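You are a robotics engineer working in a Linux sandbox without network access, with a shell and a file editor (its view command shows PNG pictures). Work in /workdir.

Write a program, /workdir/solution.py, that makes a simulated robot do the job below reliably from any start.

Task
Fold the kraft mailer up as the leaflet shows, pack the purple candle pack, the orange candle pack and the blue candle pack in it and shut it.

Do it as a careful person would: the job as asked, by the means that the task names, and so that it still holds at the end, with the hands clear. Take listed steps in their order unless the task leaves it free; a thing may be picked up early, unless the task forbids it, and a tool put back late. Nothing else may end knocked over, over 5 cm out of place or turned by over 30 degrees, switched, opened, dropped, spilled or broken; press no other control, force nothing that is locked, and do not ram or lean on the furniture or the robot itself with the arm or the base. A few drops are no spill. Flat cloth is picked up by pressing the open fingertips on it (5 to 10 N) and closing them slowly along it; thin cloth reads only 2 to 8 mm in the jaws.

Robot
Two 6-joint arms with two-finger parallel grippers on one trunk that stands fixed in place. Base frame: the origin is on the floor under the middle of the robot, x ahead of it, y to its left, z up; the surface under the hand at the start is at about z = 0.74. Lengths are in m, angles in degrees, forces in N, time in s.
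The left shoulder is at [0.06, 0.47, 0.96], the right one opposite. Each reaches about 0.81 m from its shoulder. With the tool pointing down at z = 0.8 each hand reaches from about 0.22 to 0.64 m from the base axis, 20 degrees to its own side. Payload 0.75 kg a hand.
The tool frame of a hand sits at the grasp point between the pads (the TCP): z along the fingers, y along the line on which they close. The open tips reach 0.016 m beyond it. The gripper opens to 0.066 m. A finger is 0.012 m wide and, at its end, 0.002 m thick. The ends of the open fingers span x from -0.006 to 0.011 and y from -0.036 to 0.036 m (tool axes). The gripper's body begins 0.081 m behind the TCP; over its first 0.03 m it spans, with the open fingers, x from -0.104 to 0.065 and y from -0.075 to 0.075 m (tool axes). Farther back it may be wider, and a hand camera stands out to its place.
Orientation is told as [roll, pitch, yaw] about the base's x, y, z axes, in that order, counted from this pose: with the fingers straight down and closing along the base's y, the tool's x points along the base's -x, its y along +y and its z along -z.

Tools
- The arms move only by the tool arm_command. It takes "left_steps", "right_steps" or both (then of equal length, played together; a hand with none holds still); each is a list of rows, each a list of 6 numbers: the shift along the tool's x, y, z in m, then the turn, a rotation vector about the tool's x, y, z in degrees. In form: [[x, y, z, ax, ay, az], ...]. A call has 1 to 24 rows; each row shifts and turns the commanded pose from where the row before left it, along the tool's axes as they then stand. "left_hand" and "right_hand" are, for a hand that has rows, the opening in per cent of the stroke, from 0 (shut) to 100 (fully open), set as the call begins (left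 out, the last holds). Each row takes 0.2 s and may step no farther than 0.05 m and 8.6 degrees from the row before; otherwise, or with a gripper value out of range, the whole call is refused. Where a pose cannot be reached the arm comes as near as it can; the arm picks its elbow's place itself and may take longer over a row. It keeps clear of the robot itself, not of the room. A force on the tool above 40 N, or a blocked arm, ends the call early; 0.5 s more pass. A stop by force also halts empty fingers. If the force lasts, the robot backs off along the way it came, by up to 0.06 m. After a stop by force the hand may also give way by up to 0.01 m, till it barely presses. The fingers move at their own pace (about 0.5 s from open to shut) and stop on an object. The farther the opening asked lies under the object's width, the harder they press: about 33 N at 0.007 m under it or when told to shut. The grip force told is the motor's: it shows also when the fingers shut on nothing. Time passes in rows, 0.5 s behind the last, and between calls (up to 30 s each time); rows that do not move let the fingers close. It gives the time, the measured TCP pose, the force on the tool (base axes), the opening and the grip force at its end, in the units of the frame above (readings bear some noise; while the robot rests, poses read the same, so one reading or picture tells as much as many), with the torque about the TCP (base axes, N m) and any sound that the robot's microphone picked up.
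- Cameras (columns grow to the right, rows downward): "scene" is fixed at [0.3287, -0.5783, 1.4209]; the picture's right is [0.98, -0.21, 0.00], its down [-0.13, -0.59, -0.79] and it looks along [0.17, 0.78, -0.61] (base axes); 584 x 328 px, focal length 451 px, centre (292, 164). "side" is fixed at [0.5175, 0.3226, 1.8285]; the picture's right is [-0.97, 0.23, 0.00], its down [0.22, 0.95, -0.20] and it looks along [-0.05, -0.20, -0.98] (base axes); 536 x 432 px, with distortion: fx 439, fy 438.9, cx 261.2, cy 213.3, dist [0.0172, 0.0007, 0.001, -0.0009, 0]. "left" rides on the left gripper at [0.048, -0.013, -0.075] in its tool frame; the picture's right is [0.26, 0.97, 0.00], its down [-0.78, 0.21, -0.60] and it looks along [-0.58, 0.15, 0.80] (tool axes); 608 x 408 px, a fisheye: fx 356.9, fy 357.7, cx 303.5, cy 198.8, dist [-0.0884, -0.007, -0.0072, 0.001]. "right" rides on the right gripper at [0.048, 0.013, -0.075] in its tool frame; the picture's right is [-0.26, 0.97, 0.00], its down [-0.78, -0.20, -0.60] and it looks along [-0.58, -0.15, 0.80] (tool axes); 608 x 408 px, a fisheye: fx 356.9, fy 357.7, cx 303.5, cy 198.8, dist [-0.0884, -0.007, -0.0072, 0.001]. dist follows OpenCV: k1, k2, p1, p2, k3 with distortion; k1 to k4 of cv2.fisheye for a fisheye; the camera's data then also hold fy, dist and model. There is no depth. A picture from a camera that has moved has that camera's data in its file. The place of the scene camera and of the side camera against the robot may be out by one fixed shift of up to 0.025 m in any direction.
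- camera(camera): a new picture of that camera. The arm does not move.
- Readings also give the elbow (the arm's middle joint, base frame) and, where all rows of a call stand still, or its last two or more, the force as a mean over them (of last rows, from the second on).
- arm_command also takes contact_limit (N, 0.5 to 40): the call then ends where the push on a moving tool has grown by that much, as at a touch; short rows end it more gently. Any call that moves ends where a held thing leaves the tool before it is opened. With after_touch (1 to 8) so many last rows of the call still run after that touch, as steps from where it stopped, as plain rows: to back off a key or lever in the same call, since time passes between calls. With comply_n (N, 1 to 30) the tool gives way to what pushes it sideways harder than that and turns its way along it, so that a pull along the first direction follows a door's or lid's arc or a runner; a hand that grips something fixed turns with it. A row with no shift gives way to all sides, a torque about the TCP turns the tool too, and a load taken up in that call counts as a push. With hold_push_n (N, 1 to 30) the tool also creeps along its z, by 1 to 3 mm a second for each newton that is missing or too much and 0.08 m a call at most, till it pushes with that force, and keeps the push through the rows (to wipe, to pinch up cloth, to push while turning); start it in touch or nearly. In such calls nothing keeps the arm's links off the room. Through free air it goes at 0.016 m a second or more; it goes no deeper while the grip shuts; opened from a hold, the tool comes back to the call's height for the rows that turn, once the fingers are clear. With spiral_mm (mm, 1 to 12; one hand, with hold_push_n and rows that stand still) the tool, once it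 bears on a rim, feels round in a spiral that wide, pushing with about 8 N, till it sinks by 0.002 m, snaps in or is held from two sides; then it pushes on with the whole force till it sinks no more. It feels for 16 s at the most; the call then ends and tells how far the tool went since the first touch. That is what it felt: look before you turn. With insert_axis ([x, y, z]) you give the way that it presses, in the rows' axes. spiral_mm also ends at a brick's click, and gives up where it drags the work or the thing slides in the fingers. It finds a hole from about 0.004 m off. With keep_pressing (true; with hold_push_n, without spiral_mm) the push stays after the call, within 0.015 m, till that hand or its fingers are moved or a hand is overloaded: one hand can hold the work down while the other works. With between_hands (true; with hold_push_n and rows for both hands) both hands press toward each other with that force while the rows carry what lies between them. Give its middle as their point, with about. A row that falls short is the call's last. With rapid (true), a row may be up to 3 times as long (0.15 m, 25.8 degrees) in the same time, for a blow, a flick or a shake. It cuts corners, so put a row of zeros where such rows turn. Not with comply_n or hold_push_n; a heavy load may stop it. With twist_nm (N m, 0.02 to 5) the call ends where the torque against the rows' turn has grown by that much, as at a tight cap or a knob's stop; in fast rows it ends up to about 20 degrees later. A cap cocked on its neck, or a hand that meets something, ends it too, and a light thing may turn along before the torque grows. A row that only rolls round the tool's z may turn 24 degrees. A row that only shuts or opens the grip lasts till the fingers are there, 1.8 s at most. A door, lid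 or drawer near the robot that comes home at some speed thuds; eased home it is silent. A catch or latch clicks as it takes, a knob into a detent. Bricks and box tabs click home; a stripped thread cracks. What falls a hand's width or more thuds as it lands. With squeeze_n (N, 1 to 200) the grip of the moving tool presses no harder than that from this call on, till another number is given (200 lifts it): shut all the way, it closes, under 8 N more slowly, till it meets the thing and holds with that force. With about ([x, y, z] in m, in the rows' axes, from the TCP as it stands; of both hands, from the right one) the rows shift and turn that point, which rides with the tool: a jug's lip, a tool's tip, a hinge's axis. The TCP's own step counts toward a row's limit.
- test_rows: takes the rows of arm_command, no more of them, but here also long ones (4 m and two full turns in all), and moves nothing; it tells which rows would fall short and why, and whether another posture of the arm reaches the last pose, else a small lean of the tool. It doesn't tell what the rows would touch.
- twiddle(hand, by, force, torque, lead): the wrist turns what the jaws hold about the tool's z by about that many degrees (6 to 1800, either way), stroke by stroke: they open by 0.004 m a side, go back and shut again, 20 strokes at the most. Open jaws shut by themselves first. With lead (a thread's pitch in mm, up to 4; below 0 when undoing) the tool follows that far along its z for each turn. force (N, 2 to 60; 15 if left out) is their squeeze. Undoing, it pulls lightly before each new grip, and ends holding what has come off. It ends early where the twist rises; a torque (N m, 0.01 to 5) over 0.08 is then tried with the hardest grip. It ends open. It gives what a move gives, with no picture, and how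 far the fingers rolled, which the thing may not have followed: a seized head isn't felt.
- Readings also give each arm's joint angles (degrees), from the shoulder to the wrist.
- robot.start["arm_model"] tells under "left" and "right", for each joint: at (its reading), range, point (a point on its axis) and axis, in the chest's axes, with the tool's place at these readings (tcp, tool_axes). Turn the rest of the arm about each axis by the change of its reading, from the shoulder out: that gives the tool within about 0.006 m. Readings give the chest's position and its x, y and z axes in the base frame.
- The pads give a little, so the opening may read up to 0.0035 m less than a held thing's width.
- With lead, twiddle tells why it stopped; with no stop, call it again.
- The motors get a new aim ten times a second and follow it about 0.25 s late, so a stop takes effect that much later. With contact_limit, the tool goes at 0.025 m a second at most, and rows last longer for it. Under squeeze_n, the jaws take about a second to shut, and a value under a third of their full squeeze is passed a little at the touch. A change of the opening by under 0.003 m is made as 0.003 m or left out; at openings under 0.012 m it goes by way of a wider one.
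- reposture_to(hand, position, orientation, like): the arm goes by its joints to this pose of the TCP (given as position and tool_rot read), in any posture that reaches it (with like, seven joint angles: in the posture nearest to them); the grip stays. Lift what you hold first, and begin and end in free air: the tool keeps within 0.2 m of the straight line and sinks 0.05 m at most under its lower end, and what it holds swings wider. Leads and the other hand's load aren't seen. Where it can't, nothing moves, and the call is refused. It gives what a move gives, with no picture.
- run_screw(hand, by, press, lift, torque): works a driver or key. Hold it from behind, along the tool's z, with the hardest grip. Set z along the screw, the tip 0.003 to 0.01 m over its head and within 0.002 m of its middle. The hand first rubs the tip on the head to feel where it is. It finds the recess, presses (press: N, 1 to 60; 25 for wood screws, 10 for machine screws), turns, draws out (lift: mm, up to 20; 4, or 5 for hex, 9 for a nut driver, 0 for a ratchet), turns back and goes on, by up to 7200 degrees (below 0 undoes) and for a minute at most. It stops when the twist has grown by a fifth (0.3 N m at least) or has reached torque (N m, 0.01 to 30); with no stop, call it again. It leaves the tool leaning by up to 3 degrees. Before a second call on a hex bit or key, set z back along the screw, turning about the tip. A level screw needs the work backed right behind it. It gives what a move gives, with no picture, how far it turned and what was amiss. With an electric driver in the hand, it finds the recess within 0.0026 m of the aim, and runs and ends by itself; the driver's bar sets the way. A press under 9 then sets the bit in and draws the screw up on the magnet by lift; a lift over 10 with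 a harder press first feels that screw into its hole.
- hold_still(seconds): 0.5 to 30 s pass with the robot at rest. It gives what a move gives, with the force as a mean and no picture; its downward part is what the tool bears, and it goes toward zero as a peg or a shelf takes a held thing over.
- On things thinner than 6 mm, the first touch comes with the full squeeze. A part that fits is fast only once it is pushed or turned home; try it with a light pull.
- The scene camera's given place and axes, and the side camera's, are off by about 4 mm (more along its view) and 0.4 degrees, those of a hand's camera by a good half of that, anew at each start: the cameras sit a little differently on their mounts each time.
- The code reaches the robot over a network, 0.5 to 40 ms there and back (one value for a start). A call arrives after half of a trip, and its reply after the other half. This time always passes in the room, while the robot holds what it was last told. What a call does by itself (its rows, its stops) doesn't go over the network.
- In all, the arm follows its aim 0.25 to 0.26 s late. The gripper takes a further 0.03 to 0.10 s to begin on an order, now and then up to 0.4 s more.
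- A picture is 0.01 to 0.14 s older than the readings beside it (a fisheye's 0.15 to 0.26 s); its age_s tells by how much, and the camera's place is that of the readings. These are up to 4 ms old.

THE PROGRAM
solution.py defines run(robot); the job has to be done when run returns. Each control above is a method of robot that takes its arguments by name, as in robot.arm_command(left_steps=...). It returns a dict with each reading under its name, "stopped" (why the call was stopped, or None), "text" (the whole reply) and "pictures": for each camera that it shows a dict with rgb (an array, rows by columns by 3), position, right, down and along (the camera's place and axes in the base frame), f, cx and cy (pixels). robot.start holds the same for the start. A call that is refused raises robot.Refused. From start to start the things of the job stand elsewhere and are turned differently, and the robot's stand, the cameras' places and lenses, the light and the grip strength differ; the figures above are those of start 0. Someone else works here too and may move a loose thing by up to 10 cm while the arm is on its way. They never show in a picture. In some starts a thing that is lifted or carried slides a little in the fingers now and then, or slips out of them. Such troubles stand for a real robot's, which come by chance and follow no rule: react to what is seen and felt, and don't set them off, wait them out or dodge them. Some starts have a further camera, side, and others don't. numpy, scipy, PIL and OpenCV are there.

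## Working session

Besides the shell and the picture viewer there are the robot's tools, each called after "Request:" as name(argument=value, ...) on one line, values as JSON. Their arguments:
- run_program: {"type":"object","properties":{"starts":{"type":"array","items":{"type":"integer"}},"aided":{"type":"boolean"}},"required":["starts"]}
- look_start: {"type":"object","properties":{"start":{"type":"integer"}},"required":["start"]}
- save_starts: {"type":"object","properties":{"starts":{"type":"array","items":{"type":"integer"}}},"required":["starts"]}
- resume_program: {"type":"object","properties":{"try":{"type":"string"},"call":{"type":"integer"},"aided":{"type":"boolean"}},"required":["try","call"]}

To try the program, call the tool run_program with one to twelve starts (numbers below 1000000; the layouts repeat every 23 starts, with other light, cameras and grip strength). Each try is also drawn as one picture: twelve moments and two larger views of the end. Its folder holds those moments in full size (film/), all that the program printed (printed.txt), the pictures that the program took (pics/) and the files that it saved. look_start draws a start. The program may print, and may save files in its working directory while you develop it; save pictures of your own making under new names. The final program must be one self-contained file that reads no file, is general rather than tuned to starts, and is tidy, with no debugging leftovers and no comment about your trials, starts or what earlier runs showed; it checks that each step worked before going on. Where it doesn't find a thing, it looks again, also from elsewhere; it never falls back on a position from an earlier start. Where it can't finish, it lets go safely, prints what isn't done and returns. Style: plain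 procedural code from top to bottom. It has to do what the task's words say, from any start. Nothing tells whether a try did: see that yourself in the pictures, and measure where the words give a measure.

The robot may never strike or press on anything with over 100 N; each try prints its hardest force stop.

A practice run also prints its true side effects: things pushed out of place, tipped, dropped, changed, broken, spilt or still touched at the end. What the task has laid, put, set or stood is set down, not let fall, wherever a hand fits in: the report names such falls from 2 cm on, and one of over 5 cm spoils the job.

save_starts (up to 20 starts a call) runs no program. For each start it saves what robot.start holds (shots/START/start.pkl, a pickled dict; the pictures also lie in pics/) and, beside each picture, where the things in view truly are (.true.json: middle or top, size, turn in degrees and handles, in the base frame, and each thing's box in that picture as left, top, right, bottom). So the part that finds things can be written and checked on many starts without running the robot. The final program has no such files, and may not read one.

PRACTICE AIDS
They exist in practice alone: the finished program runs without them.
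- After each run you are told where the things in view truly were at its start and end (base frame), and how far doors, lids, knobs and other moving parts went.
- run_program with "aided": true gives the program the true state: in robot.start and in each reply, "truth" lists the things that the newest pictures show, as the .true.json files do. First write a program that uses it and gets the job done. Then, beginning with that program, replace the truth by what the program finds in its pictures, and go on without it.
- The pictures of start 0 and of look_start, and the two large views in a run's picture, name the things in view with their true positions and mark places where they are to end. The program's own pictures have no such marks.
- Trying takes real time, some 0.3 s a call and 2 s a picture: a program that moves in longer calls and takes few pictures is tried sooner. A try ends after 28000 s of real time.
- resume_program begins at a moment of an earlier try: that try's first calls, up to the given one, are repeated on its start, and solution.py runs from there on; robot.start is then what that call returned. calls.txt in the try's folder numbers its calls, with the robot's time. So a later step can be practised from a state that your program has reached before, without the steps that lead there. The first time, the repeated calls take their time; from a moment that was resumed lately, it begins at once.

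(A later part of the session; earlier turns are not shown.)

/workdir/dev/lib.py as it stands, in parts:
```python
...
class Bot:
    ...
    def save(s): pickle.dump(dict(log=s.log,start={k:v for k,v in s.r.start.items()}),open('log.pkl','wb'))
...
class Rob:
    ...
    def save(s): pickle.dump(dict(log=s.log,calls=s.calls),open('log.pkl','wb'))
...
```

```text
truly, parts that move: kraft mailer right front ear turns from 90 (shut) to 0 (open) degrees: -0 at the start, -26.1 to 172 on the way, 89.5 at the end; kraft mailer left back ear turns from 90 (shut) to 0 (open) degrees: 0 at the start, -28.5 to 160.8 on the way, 89.5 at the end; kraft mailer back wall turns from 90 (shut) to 0 (open) degrees: -0 at the start, -0 to 92.6 on the way, 91.1 at the end; kraft mailer left outer wall turns from 90 (shut) to 0 (open) degrees: -0 at the start, -0 to 90.4 on the way, 89.6 at the end; kraft mailer left lid wing turns from 90 (shut) to 0 (open) degrees: 0 at the start, -17.7 to 165 on the way, 94.8 at the end; kraft mailer lid turns from 90 (shut) to 0 (open) degrees: -0 at the start, -2.2 to 91.5 on the way, 91.5 at the end; kraft mailer left wall top turns from 90 (shut) to 0 (open) degrees: 0 at the start, 0 to 97.8 on the way, 91 at the end; kraft mailer right inner wall turns from 90 (shut) to 0 (open) degrees: 0 at the start, 0 to 112.7 on the way, 86.5 at the end
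The mailer is folded, packed and shut.

start 306: the program ran to its end; ended at 1616 s after 1100 calls; force stops 0; side effects: none; picture: runs/098_start306/film.png
truly, at the start (base frame, m): kraft mailer middle [0.334, 0.185, 0.741], turned -109.0 degrees; candle pack middle [0.306, -0.174, 0.787], turned -79.0 degrees; kraft mailer inside top [0.337, 0.184, 0.743], turned -109.0 degrees; candle pack middle [0.369, -0.162, 0.787], turned -79.0 degrees; candle pack middle [0.432, -0.149, 0.787], turned -79.0 degrees; order rack middle [0.369, -0.162, 0.756], turned -79.0 degrees; kraft mailer right outer wall middle [0.29, 0.056, 0.741], turned to -0.0 degrees (shut 90.0, open 0.0); kraft mailer back wall middle [0.416, 0.157, 0.741], turned to -0.0 degrees (shut 90.0, open 0.0); kraft mailer front wall middle [0.252, 0.213, 0.741], turned to -0.0 degrees (shut 90.0, open 0.0); kraft mailer right back ear middle [0.374, 0.041, 0.741], turned to 0.0 degrees (shut 90.0, open 0.0); kraft mailer right inner wall middle [0.267, -0.011, 0.741], turned to 0.0 degrees (shut 90.0, open 0.0); kraft mailer right front ear middle [0.213, 0.095, 0.741], turned to -0.0 degrees (shut 90.0, open 0.0); kraft mailer right lid wing middle [0.459, 0.02, 0.741], turned to 0.0 degrees (shut 90.0, open 0.0); kraft mailer right wall top middle [0.278, 0.022, 0.741], turned to 0.0 degrees (shut 90.0, open 0.0); kraft mailer lid middle [0.496, 0.13, 0.741], turned to -0.0 degrees (shut 90.0, open 0.0); kraft mailer left outer wall middle [0.377, 0.314, 0.741], turned to -0.0 degrees (shut 90.0, open 0.0)
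truly, at the end (base frame, m): kraft mailer middle [0.398, 0.165, 0.741], turned -88.0 degrees; kraft mailer left wall top middle [0.396, 0.265, 0.807], turned to 89.8 degrees (shut 90.0, open 0.0); kraft mailer left lid wing middle [0.398, 0.255, 0.78], turned to 95.3 degrees (shut 90.0, open 0.0); kraft mailer right wall top middle [0.401, 0.065, 0.806], turned to 92.4 degrees (shut 90.0, open 0.0); kraft mailer left outer wall middle [0.396, 0.269, 0.774], turned to 89.6 degrees (shut 90.0, open 0.0); kraft mailer left inner wall middle [0.396, 0.261, 0.775], turned to 89.6 degrees (shut 90.0, open 0.0); kraft mailer lid middle [0.399, 0.165, 0.804], turned to 91.5 degrees (shut 90.0, open 0.0); kraft mailer right outer wall middle [0.401, 0.062, 0.774], turned to 89.6 degrees (shut 90.0, open 0.0); kraft mailer right lid wing middle [0.402, 0.075, 0.78], turned to 94.9 degrees (shut 90.0, open 0.0); kraft mailer right inner wall middle [0.401, 0.069, 0.774], turned to 87.0 degrees (shut 90.0, open 0.0); kraft mailer front wall middle [0.344, 0.164, 0.774], turned to 89.4 degrees (shut 90.0, open 0.0); kraft mailer tuck flap middle [0.347, 0.164, 0.773], turned to 88.1 degrees (shut 90.0, open 0.0); kraft mailer back wall middle [0.452, 0.166, 0.774], turned to 91.0 degrees (shut 90.0, open 0.0); order rack middle [0.368, -0.162, 0.756], turned -78.0 degrees; red t-shirt middle [0.67, -0.307, 0.767], its own corners (two of the hem, then the upper outer ends) [[0.644, -0.384, 0.745], [0.567, -0.23, 0.745], [0.695, -0.243, 0.745], [0.683, -0.328, 0.745]], the middle of its top edge [0.697, -0.24, 0.746], 19% lying open
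truly, parts that move: kraft mailer right outer wall turns from 90 (shut) to 0 (open) degrees: -0 at the start, -0.2 to 90.6 on the way, 89.6 at the end; kraft mailer back wall turns from 90 (shut) to 0 (open) degrees: -0 at the start, -0 to 151 on the way, 91 at the end; kraft mailer front wall turns from 90 (shut) to 0 (open) degrees: -0 at the start, -0 to 147 on the way, 89.4 at the end; kraft mailer right back ear turns from 90 (shut) to 0 (open) degrees: 0 at the start, -38.9 to 172 on the way, 89.5 at the end; kraft mailer right inner wall turns from 90 (shut) to 0 (open) degrees: 0 at the start, 0 to 111.3 on the way, 87 at the end; kraft mailer right front ear turns from 90 (shut) to 0 (open) degrees: -0 at the start, -25 to 172 on the way, 89.5 at the end; kraft mailer right lid wing turns from 90 (shut) to 0 (open) degrees: 0 at the start, 0 to 168.3 on the way, 94.9 at the end; kraft mailer right wall top turns from 90 (shut) to 0 (open) degrees: 0 at the start, -0.4 to 99 on the way, 92.4 at the end
The mailer is folded, packed and shut.

start 308: the program ran to its end; ended at 1817 s after 1218 calls; force stops 0; side effects: none; picture: runs/098_start308/film.png
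truly, at the start (base frame, m): kraft mailer middle [0.378, 0.242, 0.741], turned -66.0 degrees; candle pack middle [0.287, -0.087, 0.787], turned -96.0 degrees; kraft mailer inside top [0.381, 0.244, 0.743], turned -66.0 degrees; candle pack middle [0.35, -0.094, 0.787], turned -96.0 degrees; candle pack middle [0.414, -0.101, 0.787], turned -96.0 degrees; order rack middle [0.35, -0.094, 0.756], turned -96.0 degrees; kraft mailer left back ear middle [0.405, 0.39, 0.741], turned to 0.0 degrees (shut 90.0, open 0.0); kraft mailer back wall middle [0.457, 0.277, 0.741], turned to -0.0 degrees (shut 90.0, open 0.0); kraft mailer left lid wing middle [0.488, 0.418, 0.741], turned to 0.0 degrees (shut 90.0, open 0.0); kraft mailer left outer wall middle [0.323, 0.367, 0.741], turned to -0.0 degrees (shut 90.0, open 0.0); kraft mailer lid middle [0.535, 0.312, 0.741], turned to -0.0 degrees (shut 90.0, open 0.0); kraft mailer left wall top middle [0.308, 0.399, 0.741], turned to 0.0 degrees (shut 90.0, open 0.0); kraft mailer left inner wall middle [0.294, 0.432, 0.741], turned to 0.0 degrees (shut 90.0, open 0.0); kraft mailer right front ear middle [0.35, 0.095, 0.741], turned to -0.0 degrees (shut 90.0, open 0.0); kraft mailer right inner wall middle [0.461, 0.053, 0.741], turned to 0.0 degrees (shut 90.0, open 0.0); kraft mailer left front ear middle [0.25, 0.321, 0.741], turned to -0.0 degrees (shut 90.0, open 0.0)
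truly, at the end (base frame, m): kraft mailer middle [0.4, 0.159, 0.741], turned -87.0 degrees; kraft mailer left wall top middle [0.395, 0.259, 0.807], turned to 87.0 degrees (shut 90.0, open 0.0); kraft mailer left lid wing middle [0.397, 0.249, 0.78], turned to 94.8 degrees (shut 90.0, open 0.0); kraft mailer left outer wall middle [0.395, 0.262, 0.774], turned to 89.6 degrees (shut 90.0, open 0.0); kraft mailer right wall top middle [0.406, 0.059, 0.806], turned to 92.1 degrees (shut 90.0, open 0.0); kraft mailer left inner wall middle [0.395, 0.255, 0.775], turned to 92.4 degrees (shut 90.0, open 0.0); kraft mailer lid middle [0.401, 0.159, 0.804], turned to 91.5 degrees (shut 90.0, open 0.0); kraft mailer right outer wall middle [0.406, 0.056, 0.774], turned to 89.6 degrees (shut 90.0, open 0.0); kraft mailer right lid wing middle [0.407, 0.069, 0.78], turned to 95.3 degrees (shut 90.0, open 0.0); kraft mailer right inner wall middle [0.405, 0.063, 0.774], turned to 87.3 degrees (shut 90.0, open 0.0); order rack middle [0.349, -0.094, 0.756], turned -96.0 degrees; kraft mailer front wall middle [0.346, 0.156, 0.774], turned to 89.4 degrees (shut 90.0, open 0.0); kraft mailer tuck flap middle [0.349, 0.156, 0.773], turned to 88.1 degrees (shut 90.0, open 0.0); kraft mailer back wall middle [0.454, 0.162, 0.774], turned to 91.0 degrees (shut 90.0, open 0.0); red t-shirt middle [0.67, -0.257, 0.767], its own corners (two of the hem, then the upper outer ends) [[0.644, -0.334, 0.745], [0.567, -0.18, 0.745], [0.695, -0.193, 0.745], [0.683, -0.278, 0.745]], the middle of its top edge [0.697, -0.19, 0.746], 19% lying open; plastic tray middle [0.65, -0.27, 0.758], turned -90.0 degrees
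truly, parts that move: kraft mailer left back ear turns from 90 (shut) to 0 (open) degrees: 0 at the start, -27.8 to 166.2 on the way, 89.5 at the end; kraft mailer back wall turns from 90 (shut) to 0 (open) degrees: -0 at the start, -0 to 148 on the way, 91 at the end; kraft mailer left lid wing turns from 90 (shut) to 0 (open) degrees: 0 at the start, -16.5 to 166 on the way, 94.8 at the end; kraft mailer left outer wall turns from 90 (shut) to 0 (open) degrees: -0 at the start, -0 to 90.7 on the way, 89.6 at the end; kraft mailer lid turns from 90 (shut) to 0 (open) degrees: -0 at the start, -2.3 to 91.5 on the way, 91.5 at the end; kraft mailer left wall top turns from 90 (shut) to 0 (open) degrees: 0 at the start, 0 to 97.5 on the way, 87 at the end; kraft mailer left inner wall turns from 90 (shut) to 0 (open) degrees: 0 at the start, 0 to 110.6 on the way, 92.4 at the end; kraft mailer right front ear turns from 90 (shut) to 0 (open) degrees: -0 at the start, -25.3 to 172 on the way, 89.5 at the end
The mailer is folded, packed and shut.

start 310: the program ran to its end; ended at 1743 s after 1187 calls; force stops 0; side effects: none; picture: runs/098_start310/film.png
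truly, at the start (base frame, m): kraft mailer middle [0.357, 0.204, 0.741], turned -61.0 degrees; candle pack middle [0.306, -0.162, 0.787], turned -94.0 degrees; kraft mailer inside top [0.361, 0.206, 0.743], turned -61.0 degrees; candle pack middle [0.37, -0.167, 0.787], turned -94.0 degrees; candle pack middle [0.434, -0.172, 0.787], turned -94.0 degrees; kraft mailer back wall middle [0.433, 0.247, 0.741], turned to -0.0 degrees (shut 90.0, open 0.0); kraft mailer front wall middle [0.282, 0.162, 0.741], turned to 0.0 degrees (shut 90.0, open 0.0); kraft mailer right outer wall middle [0.424, 0.085, 0.741], turned to -0.0 degrees (shut 90.0, open 0.0); kraft mailer right back ear middle [0.492, 0.138, 0.741], turned to 0.0 degrees (shut 90.0, open 0.0); kraft mailer right front ear middle [0.344, 0.054, 0.741], turned to -0.0 degrees (shut 90.0, open 0.0); kraft mailer right wall top middle [0.442, 0.054, 0.741], turned to 0.0 degrees (shut 90.0, open 0.0); kraft mailer left outer wall middle [0.29, 0.322, 0.741], turned to -0.0 degrees (shut 90.0, open 0.0); kraft mailer left back ear middle [0.37, 0.354, 0.741], turned to 0.0 degrees (shut 90.0, open 0.0); kraft mailer left front ear middle [0.222, 0.27, 0.741], turned to -0.0 degrees (shut 90.0, open 0.0); kraft mailer lid middle [0.507, 0.288, 0.741], turned to -0.0 degrees (shut 90.0, open 0.0); kraft mailer right inner wall middle [0.459, 0.024, 0.741], turned to 0.0 degrees (shut 90.0, open 0.0)
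truly, at the end (base frame, m): kraft mailer middle [0.395, 0.152, 0.741], turned -94.0 degrees; kraft mailer left wall top middle [0.401, 0.252, 0.806], turned to 90.5 degrees (shut 90.0, open 0.0); kraft mailer right wall top middle [0.388, 0.052, 0.806], turned to 93.1 degrees (shut 90.0, open 0.0); kraft mailer left lid wing middle [0.402, 0.242, 0.78], turned to 94.9 degrees (shut 90.0, open 0.0); kraft mailer left outer wall middle [0.401, 0.255, 0.774], turned to 89.6 degrees (shut 90.0, open 0.0); kraft mailer left inner wall middle [0.401, 0.248, 0.774], turned to 88.9 degrees (shut 90.0, open 0.0); kraft mailer lid middle [0.395, 0.152, 0.804], turned to 91.4 degrees (shut 90.0, open 0.0); kraft mailer right outer wall middle [0.388, 0.049, 0.774], turned to 89.6 degrees (shut 90.0, open 0.0); kraft mailer right lid wing middle [0.39, 0.062, 0.78], turned to 94.5 degrees (shut 90.0, open 0.0); kraft mailer right inner wall middle [0.388, 0.056, 0.774], turned to 86.3 degrees (shut 90.0, open 0.0); kraft mailer front wall middle [0.34, 0.156, 0.774], turned to 89.3 degrees (shut 90.0, open 0.0); kraft mailer tuck flap middle [0.343, 0.155, 0.773], turned to 88.2 degrees (shut 90.0, open 0.0); kraft mailer back wall middle [0.448, 0.148, 0.774], turned to 91.1 degrees (shut 90.0, open 0.0); order rack middle [0.37, -0.167, 0.756], turned -94.0 degrees; red t-shirt middle [0.67, -0.307, 0.767], its own corners (two of the hem, then the upper outer ends) [[0.644, -0.384, 0.745], [0.567, -0.23, 0.745], [0.695, -0.243, 0.745], [0.683, -0.328, 0.745]], the middle of its top edge [0.697, -0.24, 0.746], 19% lying open; plastic tray middle [0.65, -0.32, 0.758], turned -90.0 degrees
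truly, parts that move: kraft mailer back wall turns from 90 (shut) to 0 (open) degrees: -0 at the start, -0 to 152.2 on the way, 91.1 at the end; kraft mailer front wall turns from 90 (shut) to 0 (open) degrees: 0 at the start, 0 to 147.4 on the way, 89.3 at the end; kraft mailer right outer wall turns from 90 (shut) to 0 (open) degrees: -0 at the start, -4.8 to 90.7 on the way, 89.6 at the end; kraft mailer right back ear turns from 90 (shut) to 0 (open) degrees: 0 at the start, -43.9 to 172 on the way, 89.5 at the end; kraft mailer right front ear turns from 90 (shut) to 0 (open) degrees: -0 at the start, -26.1 to 172 on the way, 89.5 at the end; kraft mailer right wall top turns from 90 (shut) to 0 (open) degrees: 0 at the start, -0.3 to 99.1 on the way, 93.1 at the end; kraft mailer left outer wall turns from 90 (shut) to 0 (open) degrees: -0 at the start, -0 to 90.5 on the way, 89.6 at the end; kraft mailer left back ear turns from 90 (shut) to 0 (open) degrees: 0 at the start, -43.9 to 159.7 on the way, 89.5 at the end
The mailer is folded, packed and shut.

start 312: the program ran to its end; ended at 1746 s after 1186 calls; force stops 0; side effects: none; picture: runs/098_start312/film.png
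truly, at the start (base frame, m): kraft mailer middle [0.425, 0.197, 0.741], turned -64.0 degrees; candle pack middle [0.312, -0.098, 0.787], turned -95.0 degrees; kraft mailer inside top [0.428, 0.199, 0.743], turned -64.0 degrees; candle pack middle [0.376, -0.103, 0.787], turned -95.0 degrees; candle pack middle [0.44, -0.109, 0.787], turned -95.0 degrees; kraft mailer front wall middle [0.347, 0.16, 0.741], turned to 0.0 degrees (shut 90.0, open 0.0); kraft mailer left front ear middle [0.294, 0.272, 0.741], turned to -0.0 degrees (shut 90.0, open 0.0); kraft mailer left outer wall middle [0.366, 0.32, 0.741], turned to -0.0 degrees (shut 90.0, open 0.0); order rack middle [0.376, -0.103, 0.756], turned -95.0 degrees; kraft mailer back wall middle [0.503, 0.235, 0.741], turned to -0.0 degrees (shut 90.0, open 0.0); kraft mailer left wall top middle [0.35, 0.352, 0.741], turned to 0.0 degrees (shut 90.0, open 0.0); kraft mailer right front ear middle [0.402, 0.049, 0.741], turned to -0.0 degrees (shut 90.0, open 0.0); kraft mailer left back ear middle [0.448, 0.346, 0.741], turned to 0.0 degrees (shut 90.0, open 0.0); kraft mailer right outer wall middle [0.484, 0.075, 0.741], turned to -0.0 degrees (shut 90.0, open 0.0); kraft mailer left inner wall middle [0.335, 0.384, 0.741], turned to 0.0 degrees (shut 90.0, open 0.0); kraft mailer right back ear middle [0.555, 0.123, 0.741], turned to 0.0 degrees (shut 90.0, open 0.0)
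truly, at the end (base frame, m): kraft mailer middle [0.406, 0.16, 0.741], turned -94.0 degrees; kraft mailer left wall top middle [0.413, 0.26, 0.807], turned to 87.5 degrees (shut 90.0, open 0.0); kraft mailer right wall top middle [0.398, 0.06, 0.806], turned to 92.0 degrees (shut 90.0, open 0.0); kraft mailer left lid wing middle [0.414, 0.248, 0.78], turned to 96.8 degrees (shut 90.0, open 0.0); kraft mailer left outer wall middle [0.414, 0.263, 0.774], turned to 89.6 degrees (shut 90.0, open 0.0); kraft mailer left inner wall middle [0.413, 0.256, 0.775], turned to 91.8 degrees (shut 90.0, open 0.0); kraft mailer lid middle [0.406, 0.16, 0.804], turned to 91.4 degrees (shut 90.0, open 0.0); kraft mailer right outer wall middle [0.398, 0.056, 0.774], turned to 89.6 degrees (shut 90.0, open 0.0); kraft mailer right lid wing middle [0.4, 0.07, 0.78], turned to 95.1 degrees (shut 90.0, open 0.0); kraft mailer right inner wall middle [0.398, 0.064, 0.774], turned to 87.4 degrees (shut 90.0, open 0.0); order rack middle [0.376, -0.103, 0.756], turned -95.0 degrees; kraft mailer front wall middle [0.352, 0.164, 0.774], turned to 89.2 degrees (shut 90.0, open 0.0); kraft mailer tuck flap middle [0.355, 0.164, 0.773], turned to 88.2 degrees (shut 90.0, open 0.0); kraft mailer back wall middle [0.459, 0.156, 0.774], turned to 91.2 degrees (shut 90.0, open 0.0); red t-shirt middle [0.67, -0.257, 0.767], its own corners (two of the hem, then the upper outer ends) [[0.644, -0.334, 0.745], [0.567, -0.18, 0.745], [0.695, -0.193, 0.745], [0.683, -0.278, 0.745]], the middle of its top edge [0.697, -0.19, 0.746], 19% lying open; plastic tray middle [0.65, -0.27, 0.758], turned -90.0 degrees
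truly, parts that move: kraft mailer front wall turns from 90 (shut) to 0 (open) degrees: 0 at the start, 0 to 147 on the way, 89.2 at the end; kraft mailer left front ear turns from 90 (shut) to 0 (open) degrees: -0 at the start, -26.6 to 172 on the way, 89.5 at the end; kraft mailer left outer wall turns from 90 (shut) to 0 (open) degrees: -0 at the start, -0 to 90.6 on the way, 89.6 at the end; kraft mailer back wall turns from 90 (shut) to 0 (open) degrees: -0 at the start, -0 to 152.3 on the way, 91.2 at the end; kraft mailer left wall top turns from 90 (shut) to 0 (open) degrees: 0 at the start, 0 to 98.8 on the way, 87.5 at the end; kraft mailer right front ear turns from 90 (shut) to 0 (open) degrees: -0 at the start, -25 to 172 on the way, 89.5 at the end; kraft mailer left back ear turns from 90 (shut) to 0 (open) degrees: 0 at the start, -44.1 to 162.9 on the way, 89.5 at the end; kraft mailer right outer wall turns from 90 (shut) to 0 (open) degrees: -0 at the start, -0.1 to 90.6 on the way, 89.6 at the end
The mailer is folded, packed and shut.

start 314: the program ran to its end; ended at 1625 s after 1113 calls; force stops 0; side effects: none; picture: runs/098_start314/film.png
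truly, at the start (base frame, m): kraft mailer middle [0.384, 0.218, 0.741], turned -90.0 degrees; candle pack middle [0.272, -0.127, 0.787], turned -94.0 degrees; kraft mailer inside top [0.388, 0.218, 0.743], turned -90.0 degrees; candle pack middle [0.336, -0.131, 0.787], turned -94.0 degrees; candle pack middle [0.4, -0.135, 0.787], turned -94.0 degrees; order rack middle [0.336, -0.131, 0.756], turned -94.0 degrees; kraft mailer right inner wall middle [0.383, 0.011, 0.741], turned to 0.0 degrees (shut 90.0, open 0.0); kraft mailer right wall top middle [0.383, 0.046, 0.741], turned to 0.0 degrees (shut 90.0, open 0.0); kraft mailer right outer wall middle [0.383, 0.082, 0.741], turned to -0.0 degrees (shut 90.0, open 0.0); kraft mailer right front ear middle [0.298, 0.094, 0.741], turned to -0.0 degrees (shut 90.0, open 0.0); kraft mailer front wall middle [0.297, 0.218, 0.741], turned to 0.0 degrees (shut 90.0, open 0.0); kraft mailer back wall middle [0.47, 0.218, 0.741], turned to -0.0 degrees (shut 90.0, open 0.0); kraft mailer right back ear middle [0.468, 0.094, 0.741], turned to 0.0 degrees (shut 90.0, open 0.0); kraft mailer left front ear middle [0.299, 0.342, 0.741], turned to -0.0 degrees (shut 90.0, open 0.0); kraft mailer left outer wall middle [0.384, 0.354, 0.741], turned to -0.0 degrees (shut 90.0, open 0.0); kraft mailer left back ear middle [0.469, 0.341, 0.741], turned to 0.0 degrees (shut 90.0, open 0.0)
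truly, at the end (base frame, m): kraft mailer middle [0.395, 0.165, 0.741], turned -88.0 degrees; kraft mailer left wall top middle [0.391, 0.266, 0.807], turned to 88.8 degrees (shut 90.0, open 0.0); kraft mailer left lid wing middle [0.393, 0.255, 0.78], turned to 94.7 degrees (shut 90.0, open 0.0); kraft mailer left outer wall middle [0.391, 0.269, 0.774], turned to 89.6 degrees (shut 90.0, open 0.0); kraft mailer right wall top middle [0.399, 0.065, 0.806], turned to 92.1 degrees (shut 90.0, open 0.0); kraft mailer left inner wall middle [0.391, 0.262, 0.775], turned to 90.5 degrees (shut 90.0, open 0.0); kraft mailer lid middle [0.396, 0.165, 0.804], turned to 91.5 degrees (shut 90.0, open 0.0); kraft mailer right outer wall middle [0.399, 0.062, 0.774], turned to 89.6 degrees (shut 90.0, open 0.0); kraft mailer right lid wing middle [0.4, 0.076, 0.78], turned to 95.1 degrees (shut 90.0, open 0.0); kraft mailer right inner wall middle [0.399, 0.069, 0.774], turned to 87.2 degrees (shut 90.0, open 0.0); kraft mailer front wall middle [0.341, 0.163, 0.774], turned to 89.4 degrees (shut 90.0, open 0.0); kraft mailer tuck flap middle [0.344, 0.163, 0.773], turned to 88.1 degrees (shut 90.0, open 0.0); order rack middle [0.334, -0.131, 0.756], turned -94.0 degrees; kraft mailer back wall middle [0.449, 0.167, 0.774], turned to 91.0 degrees (shut 90.0, open 0.0); red t-shirt middle [0.62, -0.307, 0.767], its own corners (two of the hem, then the upper outer ends) [[0.594, -0.384, 0.745], [0.517, -0.229, 0.745], [0.646, -0.243, 0.745], [0.633, -0.328, 0.745]], the middle of its top edge [0.647, -0.24, 0.746], 19% lying open; plastic tray middle [0.6, -0.32, 0.758], turned -90.0 degrees
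truly, parts that move: kraft mailer right inner wall turns from 90 (shut) to 0 (open) degrees: 0 at the start, 0 to 112.5 on the way, 87.2 at the end; kraft mailer right wall top turns from 90 (shut) to 0 (open) degrees: 0 at the start, -0.1 to 99.1 on the way, 92.1 at the end; kraft mailer right outer wall turns from 90 (shut) to 0 (open) degrees: -0 at the start, -3.1 to 90.6 on the way, 89.6 at the end; kraft mailer right front ear turns from 90 (shut) to 0 (open) degrees: -0 at the start, -27.8 to 172 on the way, 89.5 at the end; kraft mailer front wall turns from 90 (shut) to 0 (open) degrees: 0 at the start, 0 to 148.1 on the way, 89.4 at the end; kraft mailer back wall turns from 90 (shut) to 0 (open) degrees: -0 at the start, -0 to 149.8 on the way, 91 at the end; kraft mailer right back ear turns from 90 (shut) to 0 (open) degrees: 0 at the start, -34.2 to 169.9 on the way, 89.5 at the end; kraft mailer left front ear turns from 90 (shut) to 0 (open) degrees: -0 at the start, -28.1 to 172 on the way, 89.5 at the end
The mailer is folded, packed and shut.

start 316: the program ran to its end; ended at 1670 s after 1159 calls; force stops 0; side effects: none; picture: runs/098_start316/film.png
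truly, at the start (base frame, m): kraft mailer middle [0.441, 0.218, 0.741], turned -66.0 degrees; candle pack middle [0.442, -0.203, 0.787], turned 46.0 degrees; kraft mailer inside top [0.445, 0.219, 0.743], turned -66.0 degrees; candle pack middle [0.396, -0.159, 0.787], turned 46.0 degrees; candle pack middle [0.35, -0.115, 0.787], turned 46.0 degrees; kraft mailer front wall middle [0.362, 0.183, 0.741], turned to 0.0 degrees (shut 90.0, open 0.0); kraft mailer left front ear middle [0.314, 0.297, 0.741], turned to -0.0 degrees (shut 90.0, open 0.0); kraft mailer left outer wall middle [0.387, 0.342, 0.741], turned to -0.0 degrees (shut 90.0, open 0.0); kraft mailer right front ear middle [0.413, 0.07, 0.741], turned to -0.0 degrees (shut 90.0, open 0.0); kraft mailer back wall middle [0.52, 0.252, 0.741], turned to -0.0 degrees (shut 90.0, open 0.0); kraft mailer left wall top middle [0.372, 0.375, 0.741], turned to 0.0 degrees (shut 90.0, open 0.0); kraft mailer right outer wall middle [0.496, 0.093, 0.741], turned to -0.0 degrees (shut 90.0, open 0.0); order rack middle [0.396, -0.159, 0.756], turned 46.0 degrees; kraft mailer left back ear middle [0.47, 0.365, 0.741], turned to 0.0 degrees (shut 90.0, open 0.0); kraft mailer left inner wall middle [0.358, 0.407, 0.741], turned to 0.0 degrees (shut 90.0, open 0.0); kraft mailer right wall top middle [0.51, 0.06, 0.741], turned to 0.0 degrees (shut 90.0, open 0.0)
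truly, at the end (base frame, m): kraft mailer middle [0.398, 0.153, 0.741], turned -93.0 degrees; kraft mailer left wall top middle [0.404, 0.253, 0.807], turned to 90.3 degrees (shut 90.0, open 0.0); kraft mailer right wall top middle [0.392, 0.053, 0.806], turned to 92.9 degrees (shut 90.0, open 0.0); kraft mailer left lid wing middle [0.404, 0.243, 0.78], turned to 95.0 degrees (shut 90.0, open 0.0); kraft mailer left outer wall middle [0.404, 0.256, 0.774], turned to 89.6 degrees (shut 90.0, open 0.0); kraft mailer left inner wall middle [0.403, 0.249, 0.775], turned to 89.0 degrees (shut 90.0, open 0.0); kraft mailer lid middle [0.398, 0.153, 0.804], turned to 91.4 degrees (shut 90.0, open 0.0); kraft mailer right outer wall middle [0.392, 0.049, 0.774], turned to 89.6 degrees (shut 90.0, open 0.0); kraft mailer right lid wing middle [0.394, 0.063, 0.78], turned to 94.1 degrees (shut 90.0, open 0.0); kraft mailer right inner wall middle [0.393, 0.057, 0.774], turned to 86.5 degrees (shut 90.0, open 0.0); kraft mailer front wall middle [0.344, 0.156, 0.774], turned to 89.3 degrees (shut 90.0, open 0.0); kraft mailer tuck flap middle [0.347, 0.156, 0.773], turned to 88.2 degrees (shut 90.0, open 0.0); order rack middle [0.396, -0.159, 0.756], turned 46.0 degrees; kraft mailer back wall middle [0.451, 0.15, 0.774], turned to 91.1 degrees (shut 90.0, open 0.0)
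truly, parts that move: kraft mailer front wall turns from 90 (shut) to 0 (open) degrees: 0 at the start, 0 to 147.2 on the way, 89.3 at the end; kraft mailer left front ear turns from 90 (shut) to 0 (open) degrees: -0 at the start, -26.4 to 172 on the way, 89.5 at the end; kraft mailer left outer wall turns from 90 (shut) to 0 (open) degrees: -0 at the start, -0 to 90.6 on the way, 89.6 at the end; kraft mailer right front ear turns from 90 (shut) to 0 (open) degrees: -0 at the start, -25.4 to 172 on the way, 89.5 at the end; kraft mailer back wall turns from 90 (shut) to 0 (open) degrees: -0 at the start, -0 to 152.6 on the way, 91.1 at the end; kraft mailer left wall top turns from 90 (shut) to 0 (open) degrees: 0 at the start, 0 to 98.9 on the way, 90.3 at the end; kraft mailer right outer wall turns from 90 (shut) to 0 (open) degrees: -0 at the start, -2 to 90.6 on the way, 89.6 at the end; kraft mailer left back ear turns from 90 (shut) to 0 (open) degrees: 0 at the start, -45.1 to 163.1 on the way, 89.5 at the end
The mailer is folded, packed and shut.

start 318: the program ran to its end; ended at 1683 s after 1175 calls; force stops 0; side effects: none; picture: runs/098_start318/film.png
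truly, at the start (base frame, m): kraft mailer middle [0.431, 0.234, 0.741], turned -59.0 degrees; candle pack middle [0.282, -0.127, 0.787], turned -88.0 degrees; kraft mailer inside top [0.435, 0.236, 0.743], turned -59.0 degrees; candle pack middle [0.346, -0.125, 0.787], turned -88.0 degrees; candle pack middle [0.41, -0.122, 0.787], turned -88.0 degrees; kraft mailer left back ear middle [0.44, 0.384, 0.741], turned to 0.0 degrees (shut 90.0, open 0.0); kraft mailer back wall middle [0.505, 0.279, 0.741], turned to -0.0 degrees (shut 90.0, open 0.0); kraft mailer left outer wall middle [0.361, 0.35, 0.741], turned to -0.0 degrees (shut 90.0, open 0.0); kraft mailer left lid wing middle [0.517, 0.422, 0.741], turned to 0.0 degrees (shut 90.0, open 0.0); kraft mailer left wall top middle [0.342, 0.38, 0.741], turned to 0.0 degrees (shut 90.0, open 0.0); kraft mailer lid middle [0.578, 0.323, 0.741], turned to -0.0 degrees (shut 90.0, open 0.0); kraft mailer left inner wall middle [0.324, 0.41, 0.741], turned to 0.0 degrees (shut 90.0, open 0.0); order rack middle [0.346, -0.125, 0.756], turned -88.0 degrees; kraft mailer left front ear middle [0.294, 0.295, 0.741], turned to -0.0 degrees (shut 90.0, open 0.0); kraft mailer front wall middle [0.358, 0.189, 0.741], turned to 0.0 degrees (shut 90.0, open 0.0); kraft mailer tuck flap middle [0.647, 0.365, 0.741], turned to -0.0 degrees (shut 90.0, open 0.0)
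truly, at the end (base frame, m): kraft mailer left wall top middle [0.42, 0.246, 0.806], turned to 92.1 degrees (shut 90.0, open 0.0); kraft mailer left lid wing middle [0.421, 0.235, 0.78], turned to 97.0 degrees (shut 90.0, open 0.0); kraft mailer left outer wall middle [0.421, 0.249, 0.774], turned to 89.6 degrees (shut 90.0, open 0.0); kraft mailer right wall top middle [0.403, 0.047, 0.806], turned to 92.6 degrees (shut 90.0, open 0.0); kraft mailer left inner wall middle [0.42, 0.242, 0.774], turned to 87.3 degrees (shut 90.0, open 0.0); kraft mailer lid middle [0.412, 0.146, 0.804], turned to 91.4 degrees (shut 90.0, open 0.0); kraft mailer right outer wall middle [0.402, 0.043, 0.774], turned to 89.6 degrees (shut 90.0, open 0.0); kraft mailer right lid wing middle [0.405, 0.057, 0.78], turned to 95.1 degrees (shut 90.0, open 0.0); kraft mailer right inner wall middle [0.403, 0.05, 0.774], turned to 86.7 degrees (shut 90.0, open 0.0); kraft mailer front wall middle [0.357, 0.151, 0.774], turned to 89.2 degrees (shut 90.0, open 0.0); kraft mailer tuck flap middle [0.36, 0.151, 0.773], turned to 88.2 degrees (shut 90.0, open 0.0); order rack middle [0.343, -0.125, 0.756], turned -88.0 degrees; kraft mailer back wall middle [0.465, 0.142, 0.774], turned to 91.2 degrees (shut 90.0, open 0.0); red t-shirt middle [0.67, -0.257, 0.767], its own corners (two of the hem, then the upper outer ends) [[0.644, -0.334, 0.745], [0.567, -0.18, 0.745], [0.695, -0.193, 0.745], [0.683, -0.278, 0.745]], the middle of its top edge [0.697, -0.19, 0.746], 19% lying open; plastic tray middle [0.65, -0.27, 0.758], turned -90.0 degrees
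truly, parts that move: kraft mailer left back ear turns from 90 (shut) to 0 (open) degrees: 0 at the start, -35.2 to 163.9 on the way, 89.5 at the end; kraft mailer back wall turns from 90 (shut) to 0 (open) degrees: -0 at the start, -0.1 to 150.1 on the way, 91.2 at the end; kraft mailer left outer wall turns from 90 (shut) to 0 (open) degrees: -0 at the start, -0 to 90.6 on the way, 89.6 at the end; kraft mailer left lid wing turns from 90 (shut) to 0 (open) degrees: 0 at the start, -17.7 to 167.2 on the way, 97 at the end; kraft mailer left wall top turns from 90 (shut) to 0 (open) degrees: 0 at the start, 0 to 98 on the way, 92.1 at the end; kraft mailer lid turns from 90 (shut) to 0 (open) degrees: -0 at the start, -4.1 to 91.4 on the way, 91.4 at the end; kraft mailer left inner wall turns from 90 (shut) to 0 (open) degrees: 0 at the start, 0 to 110.4 on the way, 87.3 at the end; kraft mailer left front ear turns from 90 (shut) to 0 (open) degrees: -0 at the start, -25.7 to 172 on the way, 89.5 at the end
The mailer is folded, packed and shut.

start 320: the program ran to its end; ended at 1722 s after 1173 calls; force stops 0; side effects: none; picture: runs/098_start320/film.png
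truly, at the start (base frame, m): kraft mailer middle [0.338, 0.256, 0.741], turned -67.0 degrees; candle pack middle [0.283, -0.106, 0.787], turned -94.0 degrees; kraft mailer inside top [0.341, 0.258, 0.743], turned -67.0 degrees; candle pack middle [0.347, -0.111, 0.787], turned -94.0 degrees; candle pack middle [0.411, -0.115, 0.787], turned -94.0 degrees; kraft mailer lid middle [0.495, 0.324, 0.741], turned to -0.0 degrees (shut 90.0, open 0.0); kraft mailer back wall middle [0.417, 0.29, 0.741], turned to -0.0 degrees (shut 90.0, open 0.0); kraft mailer left lid wing middle [0.449, 0.43, 0.741], turned to 0.0 degrees (shut 90.0, open 0.0); kraft mailer left back ear middle [0.367, 0.404, 0.741], turned to 0.0 degrees (shut 90.0, open 0.0); kraft mailer tuck flap middle [0.57, 0.356, 0.741], turned to -0.0 degrees (shut 90.0, open 0.0); kraft mailer right lid wing middle [0.541, 0.217, 0.741], turned to 0.0 degrees (shut 90.0, open 0.0); kraft mailer right back ear middle [0.465, 0.176, 0.741], turned to 0.0 degrees (shut 90.0, open 0.0); kraft mailer left outer wall middle [0.284, 0.381, 0.741], turned to -0.0 degrees (shut 90.0, open 0.0); order rack middle [0.347, -0.111, 0.756], turned -94.0 degrees; kraft mailer left wall top middle [0.27, 0.414, 0.741], turned to 0.0 degrees (shut 90.0, open 0.0); kraft mailer right outer wall middle [0.392, 0.131, 0.741], turned to -0.0 degrees (shut 90.0, open 0.0)
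truly, at the end (base frame, m): kraft mailer left wall top middle [0.401, 0.259, 0.806], turned to 91.2 degrees (shut 90.0, open 0.0); kraft mailer right wall top middle [0.402, 0.058, 0.806], turned to 90.5 degrees (shut 90.0, open 0.0); kraft mailer left lid wing middle [0.403, 0.249, 0.78], turned to 94.9 degrees (shut 90.0, open 0.0); kraft mailer left outer wall middle [0.401, 0.262, 0.774], turned to 89.6 degrees (shut 90.0, open 0.0); kraft mailer left inner wall middle [0.401, 0.255, 0.774], turned to 88.2 degrees (shut 90.0, open 0.0); kraft mailer lid middle [0.402, 0.159, 0.804], turned to 91.5 degrees (shut 90.0, open 0.0); kraft mailer right outer wall middle [0.402, 0.055, 0.774], turned to 89.6 degrees (shut 90.0, open 0.0); kraft mailer right lid wing middle [0.403, 0.069, 0.78], turned to 94.4 degrees (shut 90.0, open 0.0); kraft mailer right inner wall middle [0.402, 0.062, 0.774], turned to 88.9 degrees (shut 90.0, open 0.0); order rack middle [0.346, -0.111, 0.756], turned -94.0 degrees; kraft mailer front wall middle [0.347, 0.159, 0.774], turned to 89.4 degrees (shut 90.0, open 0.0); kraft mailer tuck flap middle [0.35, 0.159, 0.773], turned to 88.1 degrees (shut 90.0, open 0.0); kraft mailer back wall middle [0.455, 0.159, 0.774], turned to 91.0 degrees (shut 90.0, open 0.0); red t-shirt middle [0.67, -0.257, 0.767], its own corners (two of the hem, then the upper outer ends) [[0.644, -0.334, 0.745], [0.567, -0.18, 0.745], [0.695, -0.193, 0.745], [0.683, -0.278, 0.745]], the middle of its top edge [0.697, -0.19, 0.746], 19% lying open; plastic tray middle [0.65, -0.27, 0.758], turned -90.0 degrees
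truly, parts that move: kraft mailer lid turns from 90 (shut) to 0 (open) degrees: -0 at the start, -2.7 to 91.5 on the way, 91.5 at the end; kraft mailer back wall turns from 90 (shut) to 0 (open) degrees: -0 at the start, -0 to 150 on the way, 91 at the end; kraft mailer left lid wing turns from 90 (shut) to 0 (open) degrees: 0 at the start, -17.4 to 165.4 on the way, 94.9 at the end; kraft mailer left back ear turns from 90 (shut) to 0 (open) degrees: 0 at the start, -35.2 to 162.4 on the way, 89.5 at the end; kraft mailer tuck flap turns from 90 (shut) to 0 (open) degrees: -0 at the start, -0 to 128.5 on the way, 88.1 at the end; kraft mailer right lid wing turns from 90 (shut) to 0 (open) degrees: 0 at the start, 0 to 165.3 on the way, 94.4 at the end; kraft mailer right back ear turns from 90 (shut) to 0 (open) degrees: 0 at the start, -35.2 to 172 on the way, 89.5 at the end; kraft mailer left outer wall turns from 90 (shut) to 0 (open) degrees: -0 at the start, -0 to 90.6 on the way, 89.6 at the end
The mailer is folded, packed and shut.

start 322: the program ran to its end; ended at 1795 s after 1216 calls; force stops 0; side effects: none; picture: runs/098_start322/film.png
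truly, at the start (base frame, m): kraft mailer middle [0.428, 0.267, 0.741], turned -56.0 degrees; candle pack middle [0.304, -0.091, 0.787], turned -89.0 degrees; kraft mailer inside top [0.431, 0.269, 0.743], turned -56.0 degrees; candle pack middle [0.368, -0.09, 0.787], turned -89.0 degrees; candle pack middle [0.432, -0.089, 0.787], turned -89.0 degrees; order rack middle [0.368, -0.09, 0.756], turned -89.0 degrees; kraft mailer left back ear middle [0.429, 0.417, 0.741], turned to 0.0 degrees (shut 90.0, open 0.0); kraft mailer left outer wall middle [0.352, 0.379, 0.741], turned to -0.0 degrees (shut 90.0, open 0.0); kraft mailer back wall middle [0.5, 0.315, 0.741], turned to -0.0 degrees (shut 90.0, open 0.0); kraft mailer left wall top middle [0.332, 0.409, 0.741], turned to 0.0 degrees (shut 90.0, open 0.0); kraft mailer left front ear middle [0.288, 0.322, 0.741], turned to -0.0 degrees (shut 90.0, open 0.0); kraft mailer front wall middle [0.356, 0.218, 0.741], turned to 0.0 degrees (shut 90.0, open 0.0); kraft mailer left inner wall middle [0.312, 0.438, 0.741], turned to 0.0 degrees (shut 90.0, open 0.0); kraft mailer left lid wing middle [0.505, 0.459, 0.741], turned to 0.0 degrees (shut 90.0, open 0.0); kraft mailer lid middle [0.57, 0.363, 0.741], turned to -0.0 degrees (shut 90.0, open 0.0); kraft mailer right front ear middle [0.427, 0.117, 0.741], turned to -0.0 degrees (shut 90.0, open 0.0)
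truly, at the end (base frame, m): kraft mailer left wall top middle [0.416, 0.25, 0.806], turned to 91.1 degrees (shut 90.0, open 0.0); kraft mailer right wall top middle [0.398, 0.051, 0.806], turned to 93.5 degrees (shut 90.0, open 0.0); kraft mailer left lid wing middle [0.416, 0.24, 0.78], turned to 95.0 degrees (shut 90.0, open 0.0); kraft mailer left outer wall middle [0.416, 0.254, 0.774], turned to 89.6 degrees (shut 90.0, open 0.0); kraft mailer left inner wall middle [0.416, 0.247, 0.774], turned to 88.3 degrees (shut 90.0, open 0.0); kraft mailer lid middle [0.407, 0.151, 0.804], turned to 91.5 degrees (shut 90.0, open 0.0); kraft mailer right outer wall middle [0.398, 0.048, 0.774], turned to 89.6 degrees (shut 90.0, open 0.0); kraft mailer right lid wing middle [0.4, 0.061, 0.78], turned to 95.2 degrees (shut 90.0, open 0.0); kraft mailer right inner wall middle [0.398, 0.055, 0.774], turned to 85.9 degrees (shut 90.0, open 0.0); order rack middle [0.368, -0.09, 0.756], turned -89.0 degrees; kraft mailer front wall middle [0.353, 0.156, 0.774], turned to 89.4 degrees (shut 90.0, open 0.0); kraft mailer tuck flap middle [0.356, 0.155, 0.773], turned to 88.1 degrees (shut 90.0, open 0.0); kraft mailer back wall middle [0.46, 0.146, 0.774], turned to 91.0 degrees (shut 90.0, open 0.0); red t-shirt middle [0.67, -0.257, 0.767], its own corners (two of the hem, then the upper outer ends) [[0.644, -0.334, 0.745], [0.567, -0.18, 0.745], [0.695, -0.193, 0.745], [0.683, -0.278, 0.745]], the middle of its top edge [0.697, -0.19, 0.746], 19% lying open; plastic tray middle [0.65, -0.27, 0.758], turned -90.0 degrees
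truly, parts that move: kraft mailer left back ear turns from 90 (shut) to 0 (open) degrees: 0 at the start, -27.9 to 164.7 on the way, 89.5 at the end; kraft mailer left outer wall turns from 90 (shut) to 0 (open) degrees: -0 at the start, -0 to 90.7 on the way, 89.6 at the end; kraft mailer back wall turns from 90 (shut) to 0 (open) degrees: -0 at the start, -0 to 148.3 on the way, 91 at the end; kraft mailer left wall top turns from 90 (shut) to 0 (open) degrees: 0 at the start, 0 to 95.2 on the way, 91.1 at the end; kraft mailer left front ear turns from 90 (shut) to 0 (open) degrees: -0 at the start, -26.9 to 172 on the way, 89.5 at the end; kraft mailer front wall turns from 90 (shut) to 0 (open) degrees: 0 at the start, 0 to 147.3 on the way, 89.4 at the end; kraft mailer left inner wall turns from 90 (shut) to 0 (open) degrees: 0 at the start, 0 to 111.2 on the way, 88.3 at the end; kraft mailer left lid wing turns from 90 (shut) to 0 (open) degrees: 0 at the start, -16.4 to 164.9 on the way, 95 at the end
The mailer is folded, packed and shut.
```

```bash
cd /workdir && cmp solution.py /tmp/solution_098.py && echo same && wc -l solution.py && ls -d runs/098* && ls runs/098_start304 && python3 -m py_compile solution.py && echo ok
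```

```text
same
2211 solution.py
runs/098_start300
runs/098_start302
runs/098_start304
runs/098_start306
runs/098_start308
runs/098_start310
runs/098_start312
runs/098_start314
runs/098_start316
runs/098_start318
runs/098_start320
runs/098_start322
calls.txt
film
film.png
pics
printed.txt
solution.py
ok
```

View /workdir/runs/098_start304/film.png

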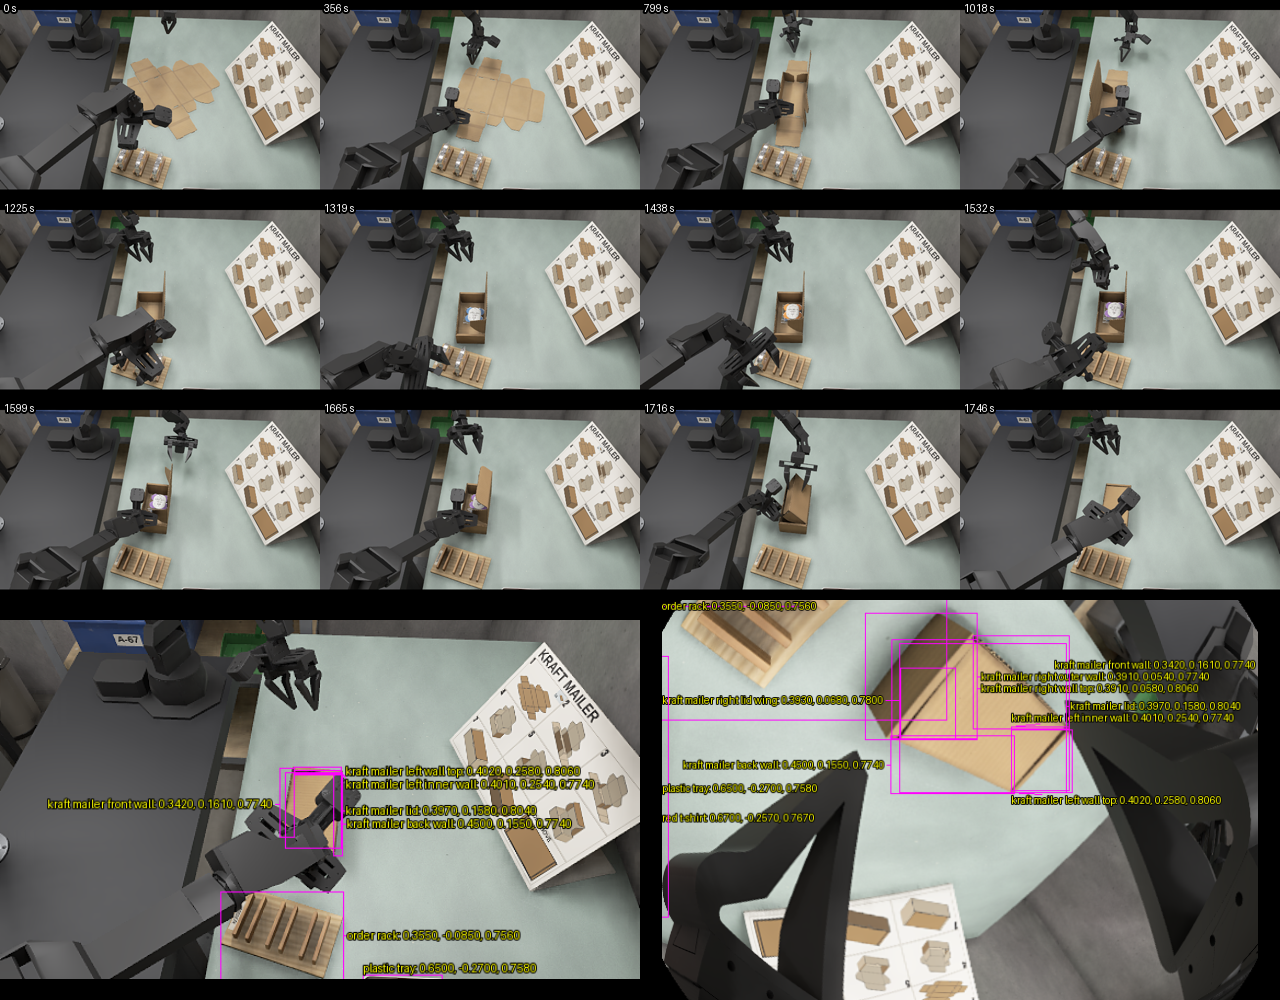

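```bash
cd /workdir && for d in runs/098_start*; do echo "== $d  $(cmp -s $d/solution.py solution.py && echo same-file)"; cat $d/printed.txt | tail -n 8; ls $d/film | tail -n 3 | tr '\n' ' '; echo; done; grep -nE "open\(|np\.load|imread|imwrite|pickle|truth" solution.py | head
```

```text
== runs/098_start300  same-file
The mailer is folded, packed and shut.
09_1624s.png 10_1673s.png 11_1707s.png 
== runs/098_start302  same-file
The mailer is folded, packed and shut.
09_1601s.png 10_1638s.png 11_1669s.png 
== runs/098_start304  same-file
The mailer is folded, packed and shut.
09_1665s.png 10_1716s.png 11_1746s.png 
== runs/098_start306  same-file
The mailer is folded, packed and shut.
09_1550s.png 10_1580s.png 11_1616s.png 
== runs/098_start308  same-file
The mailer is folded, packed and shut.
09_1729s.png 10_1781s.png 11_1817s.png 
== runs/098_start310  same-file
The mailer is folded, packed and shut.
09_1665s.png 10_1711s.png 11_1743s.png 
== runs/098_start312  same-file
The mailer is folded, packed and shut.
09_1666s.png 10_1716s.png 11_1746s.png 
== runs/098_start314  same-file
The mailer is folded, packed and shut.
09_1552s.png 10_1590s.png 11_1625s.png 
== runs/098_start316  same-file
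The mailer is folded, packed and shut.
09_1596s.png 10_1635s.png 11_1670s.png 
== runs/098_start318  same-file
The mailer is folded, packed and shut.
09_1613s.png 10_1651s.png 11_1683s.png 
== runs/098_start320  same-file
The mailer is folded, packed and shut.
09_1646s.png 10_1688s.png 11_1722s.png 
== runs/098_start322  same-file
The mailer is folded, packed and shut.
09_1711s.png 10_1763s.png 11_1795s.png 
```

```bash
cd /workdir && python3 - <<'E'
import glob
from PIL import Image, ImageDraw
ds=sorted(glob.glob('runs/098_start*'))
W,H=640,400
M=Image.new('RGB',(W*3,H*4))
for i,d in enumerate(ds):
    im=Image.open(d+'/film.png').convert('RGB')
    a=im.crop((0,600,640,1000)).resize((320,200)); b=im.crop((640,600,1280,1000)).resize((320,200))
    c=im.crop((960,200,1280,400)); e=im.crop((0,400,320,600))
    x,y=(i%3)*W,(i//3)*H
    M.paste(c,(x,y)); M.paste(e,(x+320,y)); M.paste(a,(x,y+200)); M.paste(b,(x+320,y+200))
    ImageDraw.Draw(M).text((x+120,y+2),d[-3:],fill=(255,255,0))
M.save('/tmp/end_098.png')
E
```

```text
(no output)
```

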